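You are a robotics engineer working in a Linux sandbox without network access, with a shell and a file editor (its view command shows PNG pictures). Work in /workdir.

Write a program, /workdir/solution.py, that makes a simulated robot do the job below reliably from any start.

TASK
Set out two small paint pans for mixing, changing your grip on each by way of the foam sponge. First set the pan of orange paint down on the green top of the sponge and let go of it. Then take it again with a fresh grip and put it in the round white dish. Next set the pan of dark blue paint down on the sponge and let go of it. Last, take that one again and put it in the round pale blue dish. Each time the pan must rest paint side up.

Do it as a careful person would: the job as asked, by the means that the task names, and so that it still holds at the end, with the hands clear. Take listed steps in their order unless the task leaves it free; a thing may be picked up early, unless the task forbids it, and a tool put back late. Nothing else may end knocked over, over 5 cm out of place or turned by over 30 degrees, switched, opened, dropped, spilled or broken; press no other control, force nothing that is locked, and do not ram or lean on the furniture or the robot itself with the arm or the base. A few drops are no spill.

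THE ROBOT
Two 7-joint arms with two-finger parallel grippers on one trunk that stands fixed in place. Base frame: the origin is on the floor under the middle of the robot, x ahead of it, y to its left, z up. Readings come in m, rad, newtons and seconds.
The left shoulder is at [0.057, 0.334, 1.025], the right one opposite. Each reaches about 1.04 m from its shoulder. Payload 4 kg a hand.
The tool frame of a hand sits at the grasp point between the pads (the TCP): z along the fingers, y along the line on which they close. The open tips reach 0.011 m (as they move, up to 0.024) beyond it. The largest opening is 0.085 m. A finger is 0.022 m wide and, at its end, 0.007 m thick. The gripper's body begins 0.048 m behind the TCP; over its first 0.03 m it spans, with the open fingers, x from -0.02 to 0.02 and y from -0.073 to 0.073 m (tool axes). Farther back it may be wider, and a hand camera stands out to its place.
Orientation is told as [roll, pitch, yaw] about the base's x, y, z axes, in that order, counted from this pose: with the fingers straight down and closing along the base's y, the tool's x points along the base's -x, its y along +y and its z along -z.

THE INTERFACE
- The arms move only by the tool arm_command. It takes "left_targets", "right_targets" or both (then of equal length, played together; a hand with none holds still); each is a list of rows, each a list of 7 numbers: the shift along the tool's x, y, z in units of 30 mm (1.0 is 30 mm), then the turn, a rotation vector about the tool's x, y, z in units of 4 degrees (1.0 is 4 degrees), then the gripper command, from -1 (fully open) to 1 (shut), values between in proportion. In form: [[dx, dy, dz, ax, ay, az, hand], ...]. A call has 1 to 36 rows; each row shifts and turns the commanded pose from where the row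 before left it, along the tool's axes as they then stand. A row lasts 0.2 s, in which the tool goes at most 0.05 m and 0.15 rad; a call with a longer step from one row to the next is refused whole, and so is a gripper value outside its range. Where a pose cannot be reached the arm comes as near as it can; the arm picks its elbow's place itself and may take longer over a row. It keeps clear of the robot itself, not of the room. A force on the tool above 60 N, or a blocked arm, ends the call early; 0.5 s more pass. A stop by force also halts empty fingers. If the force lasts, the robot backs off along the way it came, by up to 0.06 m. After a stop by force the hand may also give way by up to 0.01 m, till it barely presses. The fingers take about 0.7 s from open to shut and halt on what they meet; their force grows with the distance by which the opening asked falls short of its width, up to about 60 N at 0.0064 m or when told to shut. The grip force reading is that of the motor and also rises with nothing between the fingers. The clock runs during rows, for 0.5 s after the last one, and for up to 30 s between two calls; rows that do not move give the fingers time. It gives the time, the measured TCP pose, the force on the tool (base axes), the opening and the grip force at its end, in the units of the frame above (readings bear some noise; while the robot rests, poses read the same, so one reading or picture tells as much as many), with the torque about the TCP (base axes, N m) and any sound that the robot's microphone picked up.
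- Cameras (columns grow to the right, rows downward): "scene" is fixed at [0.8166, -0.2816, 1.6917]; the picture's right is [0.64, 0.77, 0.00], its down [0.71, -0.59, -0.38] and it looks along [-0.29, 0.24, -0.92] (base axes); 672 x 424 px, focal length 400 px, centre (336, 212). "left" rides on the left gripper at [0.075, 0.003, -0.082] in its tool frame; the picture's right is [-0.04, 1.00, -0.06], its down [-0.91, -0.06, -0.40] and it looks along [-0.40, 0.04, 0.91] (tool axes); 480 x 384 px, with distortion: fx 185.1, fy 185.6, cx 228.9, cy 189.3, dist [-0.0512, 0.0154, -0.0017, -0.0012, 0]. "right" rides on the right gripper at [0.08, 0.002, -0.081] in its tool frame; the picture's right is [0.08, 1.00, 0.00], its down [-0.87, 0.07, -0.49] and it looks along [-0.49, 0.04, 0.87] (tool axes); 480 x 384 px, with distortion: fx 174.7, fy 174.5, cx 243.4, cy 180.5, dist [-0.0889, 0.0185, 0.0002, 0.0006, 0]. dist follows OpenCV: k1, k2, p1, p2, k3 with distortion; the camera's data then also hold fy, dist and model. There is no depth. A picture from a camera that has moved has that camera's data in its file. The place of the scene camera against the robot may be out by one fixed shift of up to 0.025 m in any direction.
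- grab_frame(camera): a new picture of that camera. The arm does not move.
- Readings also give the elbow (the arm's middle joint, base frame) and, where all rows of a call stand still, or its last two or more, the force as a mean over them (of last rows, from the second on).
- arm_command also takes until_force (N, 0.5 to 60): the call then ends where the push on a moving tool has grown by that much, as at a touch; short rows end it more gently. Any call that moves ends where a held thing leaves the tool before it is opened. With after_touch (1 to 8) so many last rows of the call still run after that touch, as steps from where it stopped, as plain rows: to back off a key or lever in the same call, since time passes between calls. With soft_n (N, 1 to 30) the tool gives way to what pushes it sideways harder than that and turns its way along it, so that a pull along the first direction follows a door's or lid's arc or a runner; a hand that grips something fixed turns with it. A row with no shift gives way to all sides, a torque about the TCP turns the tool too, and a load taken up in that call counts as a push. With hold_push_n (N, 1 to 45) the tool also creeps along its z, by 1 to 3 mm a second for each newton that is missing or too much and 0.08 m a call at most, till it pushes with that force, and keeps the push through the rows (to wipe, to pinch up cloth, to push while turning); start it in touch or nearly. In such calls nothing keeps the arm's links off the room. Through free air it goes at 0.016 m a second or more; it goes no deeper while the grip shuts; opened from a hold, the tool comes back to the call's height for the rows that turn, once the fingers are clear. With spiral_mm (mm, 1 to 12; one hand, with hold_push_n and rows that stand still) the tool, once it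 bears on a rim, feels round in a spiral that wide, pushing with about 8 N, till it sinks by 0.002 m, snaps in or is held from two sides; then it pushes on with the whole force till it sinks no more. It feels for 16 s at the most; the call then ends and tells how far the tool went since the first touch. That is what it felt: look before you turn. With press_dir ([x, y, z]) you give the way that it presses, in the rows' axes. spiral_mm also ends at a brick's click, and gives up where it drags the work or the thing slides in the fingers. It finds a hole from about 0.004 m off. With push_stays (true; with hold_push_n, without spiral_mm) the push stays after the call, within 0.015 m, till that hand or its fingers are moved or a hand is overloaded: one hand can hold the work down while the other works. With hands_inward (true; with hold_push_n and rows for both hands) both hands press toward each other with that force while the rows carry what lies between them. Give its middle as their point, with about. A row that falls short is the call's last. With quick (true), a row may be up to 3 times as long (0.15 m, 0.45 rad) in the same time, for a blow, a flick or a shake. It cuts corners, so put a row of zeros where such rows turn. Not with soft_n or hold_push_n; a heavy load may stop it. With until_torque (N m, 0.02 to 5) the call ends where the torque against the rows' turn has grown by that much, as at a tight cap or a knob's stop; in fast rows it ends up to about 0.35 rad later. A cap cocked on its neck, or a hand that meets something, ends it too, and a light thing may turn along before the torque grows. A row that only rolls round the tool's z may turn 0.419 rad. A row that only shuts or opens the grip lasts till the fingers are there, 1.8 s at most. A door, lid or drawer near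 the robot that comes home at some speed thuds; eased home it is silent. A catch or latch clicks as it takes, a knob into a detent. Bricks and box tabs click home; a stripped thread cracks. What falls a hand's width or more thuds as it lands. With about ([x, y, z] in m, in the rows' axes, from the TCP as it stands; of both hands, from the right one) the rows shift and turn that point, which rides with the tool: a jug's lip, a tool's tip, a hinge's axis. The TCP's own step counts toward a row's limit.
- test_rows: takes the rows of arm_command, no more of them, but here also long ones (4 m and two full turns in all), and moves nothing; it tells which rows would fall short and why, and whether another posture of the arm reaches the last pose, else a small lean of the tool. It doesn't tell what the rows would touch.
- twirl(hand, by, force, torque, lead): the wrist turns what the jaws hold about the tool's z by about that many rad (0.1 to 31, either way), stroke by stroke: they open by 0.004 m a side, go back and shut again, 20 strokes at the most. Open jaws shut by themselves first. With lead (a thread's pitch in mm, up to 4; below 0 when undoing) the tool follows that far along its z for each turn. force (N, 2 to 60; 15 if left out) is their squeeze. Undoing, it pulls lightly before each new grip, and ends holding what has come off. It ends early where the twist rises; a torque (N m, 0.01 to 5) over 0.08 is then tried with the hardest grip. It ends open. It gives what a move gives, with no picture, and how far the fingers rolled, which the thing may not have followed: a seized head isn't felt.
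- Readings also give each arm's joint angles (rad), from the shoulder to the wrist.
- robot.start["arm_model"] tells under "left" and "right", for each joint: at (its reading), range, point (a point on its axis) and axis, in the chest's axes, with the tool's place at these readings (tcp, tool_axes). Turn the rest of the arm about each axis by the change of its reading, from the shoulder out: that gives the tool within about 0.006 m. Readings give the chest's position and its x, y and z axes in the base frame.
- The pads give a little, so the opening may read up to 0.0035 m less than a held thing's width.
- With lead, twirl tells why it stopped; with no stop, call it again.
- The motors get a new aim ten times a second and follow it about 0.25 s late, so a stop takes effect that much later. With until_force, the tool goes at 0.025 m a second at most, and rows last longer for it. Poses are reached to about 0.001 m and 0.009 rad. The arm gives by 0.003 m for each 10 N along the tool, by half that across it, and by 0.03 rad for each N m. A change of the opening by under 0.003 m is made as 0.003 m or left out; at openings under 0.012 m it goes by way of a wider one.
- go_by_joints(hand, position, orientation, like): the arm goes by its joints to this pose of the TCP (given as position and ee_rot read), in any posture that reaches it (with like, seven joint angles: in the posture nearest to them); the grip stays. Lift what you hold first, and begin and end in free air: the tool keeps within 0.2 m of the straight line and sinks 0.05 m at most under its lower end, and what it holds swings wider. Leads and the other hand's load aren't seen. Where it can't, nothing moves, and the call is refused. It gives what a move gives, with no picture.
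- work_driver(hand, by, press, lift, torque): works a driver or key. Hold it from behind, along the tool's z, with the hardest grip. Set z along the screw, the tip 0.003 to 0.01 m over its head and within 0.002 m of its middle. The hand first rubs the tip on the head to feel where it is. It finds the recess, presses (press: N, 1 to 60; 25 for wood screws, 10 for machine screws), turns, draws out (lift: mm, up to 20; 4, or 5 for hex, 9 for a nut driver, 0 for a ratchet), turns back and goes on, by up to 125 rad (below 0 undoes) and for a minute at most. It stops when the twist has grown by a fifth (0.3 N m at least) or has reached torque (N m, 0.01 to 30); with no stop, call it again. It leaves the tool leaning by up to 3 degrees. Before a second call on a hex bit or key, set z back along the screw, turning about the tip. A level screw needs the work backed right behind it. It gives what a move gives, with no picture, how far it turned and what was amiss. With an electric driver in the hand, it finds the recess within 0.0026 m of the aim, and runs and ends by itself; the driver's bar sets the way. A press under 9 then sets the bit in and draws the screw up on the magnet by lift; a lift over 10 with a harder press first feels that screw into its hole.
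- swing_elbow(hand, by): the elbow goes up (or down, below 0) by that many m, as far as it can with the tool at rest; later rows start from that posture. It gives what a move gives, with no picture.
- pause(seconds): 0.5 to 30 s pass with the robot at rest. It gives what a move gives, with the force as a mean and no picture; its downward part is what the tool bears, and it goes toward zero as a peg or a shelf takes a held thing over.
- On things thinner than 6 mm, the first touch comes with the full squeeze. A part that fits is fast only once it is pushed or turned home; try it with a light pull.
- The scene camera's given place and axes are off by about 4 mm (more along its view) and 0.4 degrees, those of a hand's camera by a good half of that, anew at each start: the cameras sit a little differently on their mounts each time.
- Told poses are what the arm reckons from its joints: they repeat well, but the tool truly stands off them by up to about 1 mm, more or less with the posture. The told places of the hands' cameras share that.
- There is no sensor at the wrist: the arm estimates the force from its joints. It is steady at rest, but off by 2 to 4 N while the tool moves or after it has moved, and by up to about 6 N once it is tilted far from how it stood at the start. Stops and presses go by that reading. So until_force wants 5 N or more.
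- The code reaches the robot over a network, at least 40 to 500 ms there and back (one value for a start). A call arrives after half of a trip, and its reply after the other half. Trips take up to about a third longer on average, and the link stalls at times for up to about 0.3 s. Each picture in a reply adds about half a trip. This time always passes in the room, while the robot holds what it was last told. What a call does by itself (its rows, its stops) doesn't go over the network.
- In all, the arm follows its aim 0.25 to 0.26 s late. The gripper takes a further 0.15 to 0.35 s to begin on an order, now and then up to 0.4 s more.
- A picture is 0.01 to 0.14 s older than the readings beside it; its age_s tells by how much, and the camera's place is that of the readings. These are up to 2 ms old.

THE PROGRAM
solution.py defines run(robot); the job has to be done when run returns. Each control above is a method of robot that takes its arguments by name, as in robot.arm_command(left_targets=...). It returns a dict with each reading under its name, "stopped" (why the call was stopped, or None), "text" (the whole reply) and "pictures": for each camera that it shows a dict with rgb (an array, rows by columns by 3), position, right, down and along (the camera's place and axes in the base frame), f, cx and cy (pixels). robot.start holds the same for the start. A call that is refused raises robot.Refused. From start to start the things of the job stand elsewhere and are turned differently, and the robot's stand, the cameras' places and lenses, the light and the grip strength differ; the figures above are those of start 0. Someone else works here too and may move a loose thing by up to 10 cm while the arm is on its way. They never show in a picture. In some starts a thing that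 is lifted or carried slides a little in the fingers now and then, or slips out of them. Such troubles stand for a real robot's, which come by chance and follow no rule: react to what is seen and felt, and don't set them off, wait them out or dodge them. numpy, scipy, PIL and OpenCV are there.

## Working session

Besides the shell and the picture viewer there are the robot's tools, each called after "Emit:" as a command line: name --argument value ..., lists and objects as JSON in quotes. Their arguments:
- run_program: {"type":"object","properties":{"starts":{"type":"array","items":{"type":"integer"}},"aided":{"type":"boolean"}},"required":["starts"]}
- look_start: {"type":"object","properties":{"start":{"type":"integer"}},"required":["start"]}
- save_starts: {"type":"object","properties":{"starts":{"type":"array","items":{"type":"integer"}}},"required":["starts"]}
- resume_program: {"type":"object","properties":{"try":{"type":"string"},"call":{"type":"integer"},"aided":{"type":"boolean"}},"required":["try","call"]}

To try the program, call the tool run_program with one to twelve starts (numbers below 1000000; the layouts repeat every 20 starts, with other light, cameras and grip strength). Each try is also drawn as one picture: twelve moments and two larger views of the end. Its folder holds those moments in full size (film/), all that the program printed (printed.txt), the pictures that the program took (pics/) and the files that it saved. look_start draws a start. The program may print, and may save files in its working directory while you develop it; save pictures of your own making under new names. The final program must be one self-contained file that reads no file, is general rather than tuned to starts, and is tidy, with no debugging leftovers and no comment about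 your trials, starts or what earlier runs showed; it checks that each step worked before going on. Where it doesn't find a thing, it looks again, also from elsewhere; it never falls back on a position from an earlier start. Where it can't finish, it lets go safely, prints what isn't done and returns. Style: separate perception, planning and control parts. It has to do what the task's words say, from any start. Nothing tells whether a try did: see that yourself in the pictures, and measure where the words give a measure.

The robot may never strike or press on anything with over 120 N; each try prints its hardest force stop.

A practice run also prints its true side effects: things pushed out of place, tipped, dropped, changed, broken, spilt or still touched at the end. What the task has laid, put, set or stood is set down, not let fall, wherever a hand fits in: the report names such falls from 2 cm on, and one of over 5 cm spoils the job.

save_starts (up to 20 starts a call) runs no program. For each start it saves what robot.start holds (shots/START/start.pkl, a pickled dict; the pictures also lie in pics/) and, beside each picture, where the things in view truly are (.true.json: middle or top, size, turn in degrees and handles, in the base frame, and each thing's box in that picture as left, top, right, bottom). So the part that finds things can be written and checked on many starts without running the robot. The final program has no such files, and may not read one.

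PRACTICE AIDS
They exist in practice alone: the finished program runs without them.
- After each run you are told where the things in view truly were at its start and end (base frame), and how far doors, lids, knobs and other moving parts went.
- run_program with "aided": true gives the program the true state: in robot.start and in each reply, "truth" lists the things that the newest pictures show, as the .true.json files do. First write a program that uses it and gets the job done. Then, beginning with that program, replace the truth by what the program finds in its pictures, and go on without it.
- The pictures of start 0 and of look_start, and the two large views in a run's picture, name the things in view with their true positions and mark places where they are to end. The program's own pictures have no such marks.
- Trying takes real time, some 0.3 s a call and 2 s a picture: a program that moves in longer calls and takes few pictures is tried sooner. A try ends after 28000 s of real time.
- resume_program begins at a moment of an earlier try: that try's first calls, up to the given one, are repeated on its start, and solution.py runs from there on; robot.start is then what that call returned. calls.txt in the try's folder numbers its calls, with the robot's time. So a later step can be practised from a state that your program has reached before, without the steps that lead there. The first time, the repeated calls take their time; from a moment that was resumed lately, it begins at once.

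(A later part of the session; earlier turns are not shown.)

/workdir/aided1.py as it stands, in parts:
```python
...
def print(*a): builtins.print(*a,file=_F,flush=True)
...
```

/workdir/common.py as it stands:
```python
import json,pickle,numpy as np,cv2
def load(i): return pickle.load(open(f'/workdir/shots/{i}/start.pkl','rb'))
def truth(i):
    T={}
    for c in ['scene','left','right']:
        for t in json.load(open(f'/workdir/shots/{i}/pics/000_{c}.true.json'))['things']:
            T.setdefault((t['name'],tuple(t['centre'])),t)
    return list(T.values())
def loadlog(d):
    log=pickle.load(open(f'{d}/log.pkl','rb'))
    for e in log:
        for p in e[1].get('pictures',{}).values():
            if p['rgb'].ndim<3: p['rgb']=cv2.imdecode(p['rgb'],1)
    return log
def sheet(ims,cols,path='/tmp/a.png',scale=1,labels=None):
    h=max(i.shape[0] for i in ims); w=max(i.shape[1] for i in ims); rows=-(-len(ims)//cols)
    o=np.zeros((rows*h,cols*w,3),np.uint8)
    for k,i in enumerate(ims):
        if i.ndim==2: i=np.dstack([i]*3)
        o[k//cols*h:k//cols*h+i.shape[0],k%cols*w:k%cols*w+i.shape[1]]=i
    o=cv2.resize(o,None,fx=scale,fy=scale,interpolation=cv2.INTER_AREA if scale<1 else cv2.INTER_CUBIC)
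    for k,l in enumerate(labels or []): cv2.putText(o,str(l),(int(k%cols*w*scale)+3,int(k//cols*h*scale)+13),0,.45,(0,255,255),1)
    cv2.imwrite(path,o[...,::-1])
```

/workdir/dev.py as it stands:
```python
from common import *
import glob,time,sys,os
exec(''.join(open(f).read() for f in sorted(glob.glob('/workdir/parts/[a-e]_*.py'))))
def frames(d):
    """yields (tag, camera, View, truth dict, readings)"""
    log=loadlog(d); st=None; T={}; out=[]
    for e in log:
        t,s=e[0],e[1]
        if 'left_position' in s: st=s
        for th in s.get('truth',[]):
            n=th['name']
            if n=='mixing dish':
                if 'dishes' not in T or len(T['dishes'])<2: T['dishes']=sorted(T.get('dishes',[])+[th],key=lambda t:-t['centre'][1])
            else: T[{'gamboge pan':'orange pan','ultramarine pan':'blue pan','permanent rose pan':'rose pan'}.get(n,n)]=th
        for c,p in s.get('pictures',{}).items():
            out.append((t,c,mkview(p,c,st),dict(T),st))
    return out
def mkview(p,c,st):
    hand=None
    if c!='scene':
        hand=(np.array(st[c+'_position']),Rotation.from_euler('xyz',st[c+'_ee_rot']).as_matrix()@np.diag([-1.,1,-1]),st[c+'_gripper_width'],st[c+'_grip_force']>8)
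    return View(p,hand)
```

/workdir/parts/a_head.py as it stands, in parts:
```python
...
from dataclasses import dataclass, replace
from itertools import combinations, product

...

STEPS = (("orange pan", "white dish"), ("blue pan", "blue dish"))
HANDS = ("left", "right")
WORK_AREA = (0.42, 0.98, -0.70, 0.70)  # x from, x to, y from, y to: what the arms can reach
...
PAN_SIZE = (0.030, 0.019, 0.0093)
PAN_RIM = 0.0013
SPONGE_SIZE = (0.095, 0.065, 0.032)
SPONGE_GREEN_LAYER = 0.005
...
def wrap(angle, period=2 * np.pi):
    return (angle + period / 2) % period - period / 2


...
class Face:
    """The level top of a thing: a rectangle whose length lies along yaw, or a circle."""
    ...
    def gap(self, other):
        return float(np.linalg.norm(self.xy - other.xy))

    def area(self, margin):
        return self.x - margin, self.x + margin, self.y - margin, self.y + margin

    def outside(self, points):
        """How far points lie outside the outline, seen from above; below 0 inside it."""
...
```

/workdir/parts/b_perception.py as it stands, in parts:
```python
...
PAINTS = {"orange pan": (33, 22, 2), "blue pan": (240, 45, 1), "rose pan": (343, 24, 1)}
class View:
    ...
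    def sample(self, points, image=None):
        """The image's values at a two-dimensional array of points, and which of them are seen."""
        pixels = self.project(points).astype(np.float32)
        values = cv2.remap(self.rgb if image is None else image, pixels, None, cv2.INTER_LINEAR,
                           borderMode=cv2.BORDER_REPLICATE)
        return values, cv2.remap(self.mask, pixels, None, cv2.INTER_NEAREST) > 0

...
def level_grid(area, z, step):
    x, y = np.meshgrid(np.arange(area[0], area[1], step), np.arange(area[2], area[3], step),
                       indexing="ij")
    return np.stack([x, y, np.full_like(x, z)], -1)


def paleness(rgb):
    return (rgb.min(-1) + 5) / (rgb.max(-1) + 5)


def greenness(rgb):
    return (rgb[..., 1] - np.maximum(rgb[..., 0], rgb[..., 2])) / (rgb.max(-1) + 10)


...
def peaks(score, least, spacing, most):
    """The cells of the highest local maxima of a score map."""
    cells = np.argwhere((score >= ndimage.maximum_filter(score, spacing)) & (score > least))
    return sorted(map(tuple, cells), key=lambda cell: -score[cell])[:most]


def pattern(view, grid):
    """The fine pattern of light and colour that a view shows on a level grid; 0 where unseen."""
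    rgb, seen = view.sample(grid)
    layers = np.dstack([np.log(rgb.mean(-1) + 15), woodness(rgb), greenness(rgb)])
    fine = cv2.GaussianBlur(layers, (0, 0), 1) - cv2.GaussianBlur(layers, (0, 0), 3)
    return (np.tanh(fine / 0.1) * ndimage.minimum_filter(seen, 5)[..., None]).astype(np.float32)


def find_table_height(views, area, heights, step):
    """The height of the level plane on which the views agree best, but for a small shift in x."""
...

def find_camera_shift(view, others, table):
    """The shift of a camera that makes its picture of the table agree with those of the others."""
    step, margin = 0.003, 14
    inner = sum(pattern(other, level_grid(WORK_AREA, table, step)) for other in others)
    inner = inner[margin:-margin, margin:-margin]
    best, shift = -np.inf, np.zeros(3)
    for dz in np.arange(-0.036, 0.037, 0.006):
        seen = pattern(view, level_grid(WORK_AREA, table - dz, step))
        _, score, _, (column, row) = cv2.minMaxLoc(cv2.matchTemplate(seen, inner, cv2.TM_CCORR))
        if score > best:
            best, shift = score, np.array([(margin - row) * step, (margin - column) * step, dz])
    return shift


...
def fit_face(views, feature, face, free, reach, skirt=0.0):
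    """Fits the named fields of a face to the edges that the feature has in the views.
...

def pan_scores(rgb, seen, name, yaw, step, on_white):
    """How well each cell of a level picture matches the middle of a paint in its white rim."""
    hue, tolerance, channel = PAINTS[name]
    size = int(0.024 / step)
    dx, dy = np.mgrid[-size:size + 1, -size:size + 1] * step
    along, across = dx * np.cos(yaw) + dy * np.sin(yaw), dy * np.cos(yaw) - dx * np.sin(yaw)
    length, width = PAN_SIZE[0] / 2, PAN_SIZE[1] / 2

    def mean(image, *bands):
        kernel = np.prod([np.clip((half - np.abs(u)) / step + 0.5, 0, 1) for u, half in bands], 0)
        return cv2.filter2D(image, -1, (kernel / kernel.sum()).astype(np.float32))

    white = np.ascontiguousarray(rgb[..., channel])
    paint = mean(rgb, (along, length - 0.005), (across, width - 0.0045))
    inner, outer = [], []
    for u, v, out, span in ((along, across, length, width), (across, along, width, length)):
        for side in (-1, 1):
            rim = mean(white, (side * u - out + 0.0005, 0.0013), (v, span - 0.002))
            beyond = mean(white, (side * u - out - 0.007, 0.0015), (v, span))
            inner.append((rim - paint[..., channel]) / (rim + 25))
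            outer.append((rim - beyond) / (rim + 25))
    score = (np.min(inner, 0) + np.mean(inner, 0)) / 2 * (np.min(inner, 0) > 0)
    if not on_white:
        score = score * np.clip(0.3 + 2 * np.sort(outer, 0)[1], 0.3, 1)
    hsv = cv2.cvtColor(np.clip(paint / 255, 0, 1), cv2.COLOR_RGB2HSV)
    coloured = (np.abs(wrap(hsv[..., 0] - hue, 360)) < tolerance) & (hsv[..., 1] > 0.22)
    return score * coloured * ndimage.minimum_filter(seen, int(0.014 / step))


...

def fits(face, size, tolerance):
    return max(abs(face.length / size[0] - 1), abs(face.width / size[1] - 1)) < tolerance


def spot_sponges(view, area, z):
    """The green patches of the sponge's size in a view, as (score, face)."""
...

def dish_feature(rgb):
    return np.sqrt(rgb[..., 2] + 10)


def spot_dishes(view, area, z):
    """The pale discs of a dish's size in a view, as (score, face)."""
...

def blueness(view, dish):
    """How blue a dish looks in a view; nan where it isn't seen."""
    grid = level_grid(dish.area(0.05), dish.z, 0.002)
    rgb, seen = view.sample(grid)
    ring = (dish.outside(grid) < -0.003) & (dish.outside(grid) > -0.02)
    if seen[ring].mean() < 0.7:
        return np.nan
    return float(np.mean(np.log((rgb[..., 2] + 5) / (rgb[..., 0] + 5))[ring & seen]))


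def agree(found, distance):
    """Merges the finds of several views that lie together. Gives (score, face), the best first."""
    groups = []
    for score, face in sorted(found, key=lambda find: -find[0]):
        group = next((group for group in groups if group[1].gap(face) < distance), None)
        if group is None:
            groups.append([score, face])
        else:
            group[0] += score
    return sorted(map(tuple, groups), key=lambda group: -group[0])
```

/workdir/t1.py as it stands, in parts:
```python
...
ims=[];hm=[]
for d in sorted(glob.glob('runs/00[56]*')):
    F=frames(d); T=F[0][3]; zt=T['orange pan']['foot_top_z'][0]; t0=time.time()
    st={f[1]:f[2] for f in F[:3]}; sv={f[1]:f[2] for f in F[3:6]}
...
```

```bash
cd /workdir; python3 - <<'E'
s=open('parts/b_perception.py').read()
a=s.index('def pattern('); b=s.index('def find_camera_shift')
s=s[:a]+'''def pattern(view, grid):
    """The fine light and dark pattern that a view shows on a level grid; 0 where it is unseen."""
    rgb, seen = view.sample(grid)
    light = np.log(rgb.mean(-1) + 15)
    fine = cv2.GaussianBlur(light, (0, 0), 1) - cv2.GaussianBlur(light, (0, 0), 3)
    return (np.tanh(fine / 0.08) * ndimage.minimum_filter(seen, 5)).astype(np.float32)


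'''+s[b:]
s=s.replace('''    return (rgb[..., 1] - np.maximum(rgb[..., 0], rgb[..., 2])) / (rgb.max(-1) + 10)
''','''    return np.maximum(rgb[..., 1] - np.maximum(rgb[..., 0], rgb[..., 2]), 0) / (rgb[..., 1] + 10)
''')
a=s.index('def pan_scores('); b=s.index('def fits(')
s=s[:a]+'''@lru_cache
def pan_stencils(step, size):
    """For twelve yaws: weights that average a pan's paint, its four rims and the ground beyond."""
    dx, dy = np.mgrid[-size:size + 1, -size:size + 1] * step
    length, width = PAN_SIZE[0] / 2, PAN_SIZE[1] / 2

    def patch(*bands):
        cover = np.prod([np.clip((half - np.abs(u)) / step + 0.5, 0, 1) for u, half in bands], 0)
        return cover / cover.sum()

    stencils = []
    for yaw in np.arange(12) * np.pi / 12:
        along, across = dx * np.cos(yaw) + dy * np.sin(yaw), dy * np.cos(yaw) - dx * np.sin(yaw)
        sides = [(sign * along - length, across, width) for sign in (-1, 1)]
        sides += [(sign * across - width, along, length) for sign in (-1, 1)]
        stencils.append([patch((along, length - 0.005), (across, width - 0.0045))]
                        + [patch((u + 0.0005, 0.0013), (v, span - 0.002)) for u, v, span in sides]
                        + [patch((u - 0.007, 0.0015), (v, span)) for u, v, span in sides])
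    return np.array(stencils, np.float32)


def match_pan(white, cell, step, on_white):
    """The best match near a cell of a dark rectangle in a light rim: score, shift and yaw."""
    size, play = 17, 4
    patch = cv2.getRectSubPix(white, (2 * (size + play) + 1,) * 2, (float(cell[1]), float(cell[0])))
    windows = np.lib.stride_tricks.sliding_window_view(patch, (2 * size + 1,) * 2)
    means = np.tensordot(pan_stencils(step, size), windows, ((2, 3), (2, 3)))
    paint, rims, beyond = means[:, :1], means[:, 1:5], means[:, 5:]
    inner, outer = (rims - paint) / (rims + 25), (rims - beyond) / (rims + 25)
    score = (inner.min(1) + inner.mean(1)) / 2 * (inner.min(1) > 0)
    if not on_white:
        score *= np.clip(0.3 + 2 * np.sort(outer, 1)[:, 1], 0.3, 1)
    turn, row, column = np.unravel_index(score.argmax(), score.shape)
    return float(score.max()), np.array([row - play, column - play, 0]) * step, turn * np.pi / 12


def spot_pans(view, name, area, z, on_white=False):
    """The places in a view that look like the named pan, paint side up, as (score, face)."""
    step = 0.0015
    hue, tolerance, channel = PAINTS[name]
    grid = level_grid(area, z, step)
    rgb, seen = view.sample(grid)
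    hsv = cv2.cvtColor(cv2.GaussianBlur(rgb / 255, (0, 0), 1.5), cv2.COLOR_RGB2HSV)
    coloured = (np.abs(wrap(hsv[..., 0] - hue, 360)) < tolerance) & (hsv[..., 1] > 0.22) & seen
    white = np.ascontiguousarray(rgb[..., channel])
    filled = cv2.morphologyEx(white, cv2.MORPH_CLOSE,
                              cv2.getStructuringElement(cv2.MORPH_ELLIPSE, (17, 17)))
    enclosed = cv2.GaussianBlur((filled - white) / (filled + 25) * coloured, (0, 0), 3)
    found = []
    for cell in peaks(enclosed * coloured, 0.08, 9, 80):
        score, shift, yaw = match_pan(white, cell, step, on_white)
        if score < 0.1:
            continue
        paint = Face(*(grid[cell] + shift), yaw, *(np.array(PAN_SIZE[:2]) - 2 * PAN_RIM))
        paint, on_edge, share = fit_face([view], lambda image: -image[..., channel], paint,
                                         ("x", "y", "yaw", "length", "width"), 0.0025)
        pan = replace(paint, length=paint.length + 2 * PAN_RIM, width=paint.width + 2 * PAN_RIM)
        if on_edge > 0.8 and share > 0.6 and fits(pan, PAN_SIZE, 0.3):
            found.append((score * on_edge, pan))
    return [(score, pan) for score, pan in found
            if not any(other > score and pan.gap(rival) < 0.01 for other, rival in found)]


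'''+s[b:]
a=s.index('def dish_feature')
s=s[:a]+'''def triangulate(sightings):
    """Where the lines from the views to their faces meet, and by how much they miss that point."""
    across = []
    for view, face in sightings:
        ray = np.array([face.x, face.y, face.z]) - view.origin
        across.append((np.eye(3) - np.outer(ray, ray) / (ray @ ray), view.origin))
    point = np.linalg.lstsq(sum(m for m, _ in across), sum(m @ o for m, o in across), rcond=None)[0]
    return point, max(np.linalg.norm(m @ (point - o)) for m, o in across)


def find_sponge(views, z):
    """The sponge's top where two views agree on it, given its rough height; else None."""
    spotted = [[(view, face) for _, face in spot_sponges(view, WORK_AREA, z)] for view in views]
    best, sponge = 0.02, None
    for first, second in combinations(spotted, 2):
        for sightings in product(first, second):
            (x, y, top), miss = triangulate(sightings)
            scales = [(view.origin[2] - top) / (view.origin[2] - z) for view, _ in sightings]
            a, b = [Face(x, y, top, face.yaw, face.length * scale, face.width * scale)
                    for (_, face), scale in zip(sightings, scales)]
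            miss += 0.02 * abs(wrap(a.yaw - b.yaw, np.pi)) + 0.5 * abs(a.length - b.length)
            if miss < best and fits(a, SPONGE_SIZE, 0.22) and fits(b, SPONGE_SIZE, 0.22):
                best, sponge = miss, a
    return sponge


'''+s[a:]
a=s.index('def blueness'); b=s.index('def agree')
s=s[:a]+'''def blueness(view, dish):
    """How blue a dish looks in a view; nan where nothing pale shows at its place."""
    grid = level_grid(dish.area(0.05), dish.z, 0.002)
    rgb, seen = view.sample(grid)
    inside = dish.outside(grid) < -0.004
    pale = inside & seen & (paleness(rgb) > 0.5) & (rgb.max(-1) > 70)
    if pale.sum() < 0.6 * inside.sum():
        return np.nan
    return float(np.median(np.log(rgb[pale, 2] / rgb[pale, 0])))


'''+s[b:]
open('parts/b_perception.py','w').write(s)
s=open('parts/a_head.py').read().replace("from itertools","from functools import lru_cache\nfrom itertools").replace("(0.095, 0.065, 0.032)","(0.092, 0.062, 0.032)"); open('parts/a_head.py','w').write(s)
E
cat > t2.py <<'E'
from dev import *
E=[]
for i in range(40):
    s=load(i); zt=[t for t in truth(i) if 'gamb' in t['name']][0]['foot_top_z'][0]; g=min(s['left_position'][2],s['right_position'][2])-.23
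    f=find_sponge([mkview(p,c,s) for c,p in s['pictures'].items()],g+.032)
    E.append((round(1e3*(g-zt)),f and round(1e3*(f.z-.032-zt))))
print(E)
for d in sorted(glob.glob('runs/00[56]*')):
    F=frames(d); T=F[5][3]; zt=T['orange pan']['foot_top_z'][0]; t0=time.time()
    st={f[1]:f[2] for f in F[:3]}; sv={f[1]:f[2] for f in F[3:6]}
    V=[sv['left'],sv['right']]
    f=find_sponge(V,zt+.04)
    f,oe,se=fit_face(V,greenness,f,('x','y','z','yaw','length','width'),.008,SPONGE_GREEN_LAYER)
    z1=f.z-.348*f.length
    st['scene'].origin+=find_camera_shift(st['scene'],V,z1); A=V+[st['scene']]
    h=T['sponge']['top_z']-zt
    print(d[-7:],'z1 %.1f'%(1e3*(z1-zt)),np.round(1e3*(f.xy-T['sponge']['centre'][:2])),'top err %.1f'%(1e3*(f.z-zt-h)),'h/L %.3f W/L %.2f L %.3f'%(h/f.length,f.width/f.length,f.length),round(oe,2),end=' ')
    ds=agree([f for v in A for f in spot_dishes(v,WORK_AREA,z1+.023)],.03)
    print('dish',[(round(s,1),round(1e3*min(np.linalg.norm(f.xy-t['centre'][:2]) for t in T['dishes'])),[round(blueness(v,f),2) for v in A]) for s,f in ds])
    for n in PAINTS:
        P=[spot_pans(v,n,WORK_AREA,z1+.009,False) for v in A]
        ps=agree(sum(P,[]),.02)
        S=[(v,f) for v,p in zip(V,P) for _,f in p if f.gap(ps[0][1])<.02]
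        print('      ',n[:4],[(round(float(s),2),round(1e3*np.linalg.norm(f.xy-T[n]['centre'][:2]))) for s,f in ps[:2]],'z %.1f'%(1e3*(triangulate(S)[0][2]-T[n]['foot_top_z'][1])) if len(S)==2 else '',end='')
    print(' %.1fs'%(time.time()-t0))
E
python3 t2.py
cat > t3.py <<'E'
from dev import *
from collections import defaultdict
R=defaultdict(list)
for d in sorted(glob.glob('runs/00[56]*')):
    F=frames(d); zt=F[0][3]['orange pan']['foot_top_z'][0]; sp=None
    for tag,c,v,T,st in F[6:]:
        k=tag.split()[1]
        if c=='scene' or k in('end',): continue
        p=np.array(st[c+'_position'])
        if sp is None:
            V=[F[3][2],F[4][2]]; sp=fit_face(V,greenness,find_sponge(V,zt+.04),('x','y','z','yaw','length','width'),.008,SPONGE_GREEN_LAYER)[0]
        if k in('high','hover','low','placed','slipped'):
            n=min(['orange pan','blue pan'],key=lambda n:np.linalg.norm(p[:2]-T[n]['centre'][:2])); t=T[n]; x,y,_=t['centre']
            f=agree(spot_pans(v,n,(x-.13,x+.13,y-.13,y+.13),t['foot_top_z'][1],zt+.002<t['foot_top_z'][0]<zt+.01),.01)
            if not f: print('MISS',d,tag,n); continue
            s,g=f[0]; R[k+' '+n].append([s,f[1][0] if len(f)>1 else 0,1e3*(g.x-x),1e3*(g.y-y),wrap(np.degrees(g.yaw)-t['yaw']-90,180),1e3*(g.length-t['size'][1]),1e3*(g.width-t['size'][0])])
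        if k in('over','placed'):
            t=min([T['sponge']]+T['dishes'],key=lambda t:np.linalg.norm(p[:2]-t['centre'][:2])); x,y,_=t['centre']
            if t['name']=='sponge':
                g,oe,se=fit_face([v],greenness,replace(sp,z=t['top_z']),('x','y','yaw'),.012,SPONGE_GREEN_LAYER)
                g2=fit_face([v],greenness,g,('x','y','yaw','length','width'),.004,SPONGE_GREEN_LAYER)[0]
                R[k+' sponge'].append([oe,se,1e3*(g.x-x),1e3*(g.y-y),1e3*(g2.length-g.length),1e3*(g2.width-g.width),(t['top_z']-zt)/g2.length])
            else:
                f=agree(spot_dishes(v,(x-.15,x+.15,y-.15,y+.15),t['foot_top_z'][1]),.02); f=[q for q in f if np.hypot(q[1].x-x,q[1].y-y)<.03]
                if not f: print('MISS dish',d,tag); continue
                s,g=f[0]; R[k+' dish'].append([s,1e3*(g.x-x),1e3*(g.y-y),1e3*(g.length-t['size'][0])])
np.set_printoptions(precision=2,suppress=True,linewidth=200)
for k,v in sorted(R.items()): print(k,len(v),np.min(v,0),np.median(v,0),np.max(v,0))
E
python3 t3.py
```

```text
[(27, -15), (-8, -3), (48, -8), (14, 2), (32, -7), (7, -1), (-2, -5), (35, -2), (34, None), (0, 0), (-13, 1), (-6, -3), (9, -12), (-8, 6), (-14, -11), (-8, 3), (30, -30), (12, -5), (25, -6), (-17, -6), (19, -3), (-11, 4), (20, -3), (-2, None), (15, None), (14, -3), (0, -2), (24, -10), (46, None), (45, -5), (41, 3), (-18, -18), (27, None), (-19, 10), (-6, -13), (16, -6), (29, None), (-2, 2), (13, -8), (3, -7)]
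_start0 z1 -2.1 [ 0. -1.] top err -2.7 h/L 0.355 W/L 0.66 L 0.087 1.0 dish [(3.0, 1, [-0.17, -0.19, -0.06]), (2.0, 5, [nan, -0.04, 0.1]), (0.8, 262, [-0.2, nan, nan]), (0.7, 200, [-0.07, nan, 0.01])]
       oran [(1.23, 1), (0.38, 346)] z -1.7       blue [(1.14, 1), (0.35, 318)]        rose [(1.83, 1), (0.2, 458)] z -2.2 1.8s
_start7 z1 -0.1 [1. 2.] top err -0.1 h/L 0.348 W/L 0.68 L 0.083 1.0 dish [(3.0, 6, [-0.17, -0.09, -0.05]), (3.0, 9, [0.08, 0.19, 0.2]), (0.7, 242, [-0.17, -0.09, -0.05])]
       oran [(0.65, 2), (0.21, 463)]        blue [(1.1, 3), (0.34, 263)]        rose [(1.28, 3)]  1.6s
_start1 z1 -5.5 [-4.  4.] top err -5.8 h/L 0.351 W/L 0.67 L 0.094 0.84 dish [(3.0, 6, [-0.01, -0.09, -0.2]), (2.0, 1, [nan, 0.08, 0.02]), (0.9, 650, [-0.63, nan, nan]), (0.9, 422, [-0.19, nan, nan]), (0.7, 659, [0.0, nan, nan])]
       oran [(1.05, 6), (0.29, 218)]        blue [(1.31, 6), (0.18, 312)]        rose [(1.88, 6), (0.13, 501)] z -4.9 2.1s
start10 z1 -1.0 [2. 1.] top err -1.1 h/L 0.349 W/L 0.68 L 0.094 1.0 dish [(3.0, 1, [-0.09, -0.01, -0.13]), (2.0, 3, [nan, 0.22, 0.1])]
       oran [(1.2, 6), (0.22, 327)]        blue [(1.21, 7), (0.33, 293)]        rose [(1.27, 6), (0.15, 209)]  1.6s
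start11 z1 -1.2 [2. 3.] top err -1.9 h/L 0.355 W/L 0.70 L 0.096 0.8 dish [(2.9, 2, [-0.26, -0.17, -0.12]), (2.0, 3, [nan, 0.09, 0.15])]
       oran [(2.05, 2), (0.37, 699)] z 1.7       blue [(1.27, 4), (0.52, 841)]        rose [(2.03, 3), (0.42, 499)] z 1.3 1.8s
_start2 z1 -2.8 [2. 3.] top err -4.1 h/L 0.363 W/L 0.67 L 0.083 1.0 dish [(3.0, 6, [-0.19, -0.01, -0.12]), (3.0, 9, [0.01, 0.04, 0.08]), (0.7, 174, [-0.21, -0.04, -0.14])]
       oran [(1.05, 2), (0.66, 495)]        blue [(1.07, 3), (0.33, 280)]        rose [(1.06, 4), (0.17, 480)]  1.9s
_start3 z1 -0.6 [1. 1.] top err -0.9 h/L 0.351 W/L 0.68 L 0.097 1.0 dish [(3.0, 2, [-0.0, -0.04, -0.01]), (2.0, 3, [nan, 0.13, 0.21]), (0.9, 355, [-0.21, nan, nan]), (0.7, 665, [0.01, nan, nan])]
       oran [(1.65, 3), (0.13, 599)] z 0.6       blue [(1.0, 3), (0.14, 285)]        rose [(1.47, 2)] z 1.8 1.3s
_start4 z1 -2.8 [3. 2.] top err -3.7 h/L 0.357 W/L 0.67 L 0.098 1.0 dish [(2.7, 3, [0.1, -0.07, -0.0]), (2.0, 3, [nan, 0.16, 0.22]), (0.7, 750, [nan, nan, nan])]
       oran [(1.88, 6), (0.22, 373)] z -0.6       blue [(1.73, 6), (0.14, 273)] z -1.2       rose [(1.8, 5)] z -1.9 1.6s
_start5 z1 3.2 [ 3. -1.] top err 2.7 h/L 0.353 W/L 0.67 L 0.093 1.0 dish [(3.0, 3, [-0.1, -0.07, -0.02]), (2.0, 4, [nan, 0.14, 0.2]), (0.9, 423, [-0.23, nan, nan])]
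       oran [(1.26, 3), (0.34, 314)]        blue [(1.48, 4), (0.48, 290)] z 0.6       rose [(1.6, 2), (0.24, 504)] z 2.9 1.7s
_start6 z1 -7.0 [ 2. -3.] top err -7.0 h/L 0.349 W/L 0.65 L 0.089 0.88 dish [(2.6, 1, [0.0, -0.08, -0.02]), (2.0, 2, [nan, 0.13, 0.21]), (0.9, 542, [nan, nan, -0.57])]
       oran [(0.97, 3), (0.29, 604)]        blue [(1.77, 4), (0.16, 186)] z -7.0       rose [(1.69, 4), (0.6, 459)] z -6.5 1.6s
_start8 z1 -8.9 [1. 0.] top err -9.6 h/L 0.354 W/L 0.72 L 0.096 0.75 dish [(3.0, 3, [-0.07, -0.06, 0.01]), (2.0, 3, [nan, 0.13, 0.18]), (1.0, 795, [-0.01, nan, nan])]
       oran [(1.69, 4), (0.1, 586)] z -11.3       blue [(1.36, 5)]        rose [(1.71, 3)] z -12.6 1.4s
_start9 z1 4.4 [1. 4.] top err 3.7 h/L 0.355 W/L 0.67 L 0.093 1.0 dish [(3.0, 6, [-0.02, -0.15, -0.0]), (2.0, 4, [nan, 0.02, 0.11]), (0.7, 674, [nan, nan, nan])]
       oran [(1.2, 4), (0.37, 697)]        blue [(1.22, 4), (0.32, 829)]        rose [(1.87, 3), (0.16, 477)] z 5.5 1.8s
MISS runs/005_start0 pic low left orange pan
MISS runs/005_start0 pic low left orange pan
MISS runs/005_start0 pic low left orange pan
MISS runs/005_start0 pic low left blue pan
MISS runs/006_start1 pic low left orange pan
MISS runs/006_start10 pic low left blue pan
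MISS runs/006_start10 pic low left blue pan
MISS runs/006_start6 pic low right blue pan
MISS runs/006_start9 pic low left blue pan
MISS runs/006_start9 pic low left blue pan
high blue pan 23 [ 0.34  0.   -5.37 -1.13 -1.67 -2.73 -3.66] [ 0.5   0.    0.65  1.24 -0.1  -1.54 -1.81] [ 0.64  0.    3.22  3.56  1.45 -0.42 -0.46]
high orange pan 19 [ 0.38  0.   -4.28 -1.02 -1.04 -3.47 -4.37] [ 0.58  0.   -0.42  1.37 -0.28 -2.23 -2.36] [ 0.77  0.11  2.92  4.46  0.66 -0.98 -0.81]
hover blue pan 27 [ 0.2   0.   -4.47 -1.96 -1.06 -2.22 -2.51] [ 0.49  0.    0.68  0.81 -0.11 -0.86 -0.98] [ 0.66  0.    2.73  3.2   0.89 -0.05  0.11]
hover orange pan 28 [ 0.36  0.   -3.72 -1.64 -1.23 -2.17 -2.68] [ 0.69  0.    0.13  0.43 -0.23 -0.77 -1.15] [0.82 0.11 9.74 5.09 1.04 0.12 0.35]
low blue pan 21 [ 0.23  0.   -4.97 -0.64 -0.92 -2.3  -1.84] [ 0.46  0.    0.95  0.67 -0.03 -0.67 -0.74] [0.66 0.   3.45 3.1  1.32 1.36 0.21]
low orange pan 22 [ 0.49  0.   -2.96 -1.6  -0.93 -2.38 -1.73] [ 0.64  0.    0.03  0.38 -0.1  -0.36 -0.61] [0.78 0.18 5.42 4.55 0.96 1.48 0.7 ]
over dish 24 [ 0.57 -0.46 -1.52 -5.24] [ 0.61  1.53  0.55 -0.62] [0.65 4.11 2.71 3.4 ]
over sponge 24 [ 0.56  0.47 -3.44 -5.47 -3.32 -5.95  0.34] [ 0.92  0.56  1.66  0.6  -0.01 -0.03  0.35] [1.   0.69 5.76 3.46 2.42 5.43 0.37]
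placed blue pan 24 [ 0.44  0.   -4.22 -1.47 -1.2  -2.2  -2.57] [ 0.59  0.    0.93  1.09 -0.1  -1.01 -0.99] [0.7  0.   2.66 2.91 0.89 0.03 0.19]
placed dish 24 [ 0.65 -0.24 -1.68 -4.43] [ 0.78  1.14  0.76 -0.64] [0.8  3.74 2.72 3.84]
placed orange pan 24 [ 0.55  0.   -4.64 -1.61 -0.91 -2.54 -2.19] [ 0.72  0.    0.08  1.14  0.07 -1.04 -1.02] [ 0.83  0.18  3.44  2.74  1.67 -0.    0.57]
placed sponge 24 [ 0.43  0.72 -4.08 -2.2  -3.12 -5.27  0.34] [0.85 0.83 1.21 0.86 0.7  0.95 0.35] [1.   0.94 5.52 2.87 2.86 5.4  0.36]
slipped blue pan 1 [ 0.59  0.    1.24  1.77 -0.56 -1.09 -1.44] [ 0.59  0.    1.24  1.77 -0.56 -1.09 -1.44] [ 0.59  0.    1.24  1.77 -0.56 -1.09 -1.44]
slipped orange pan 1 [ 0.5   0.   -0.21 -1.79 -1.38 -0.83 -0.59] [ 0.5   0.   -0.21 -1.79 -1.38 -0.83 -0.59] [ 0.5   0.   -0.21 -1.79 -1.38 -0.83 -0.59]
```

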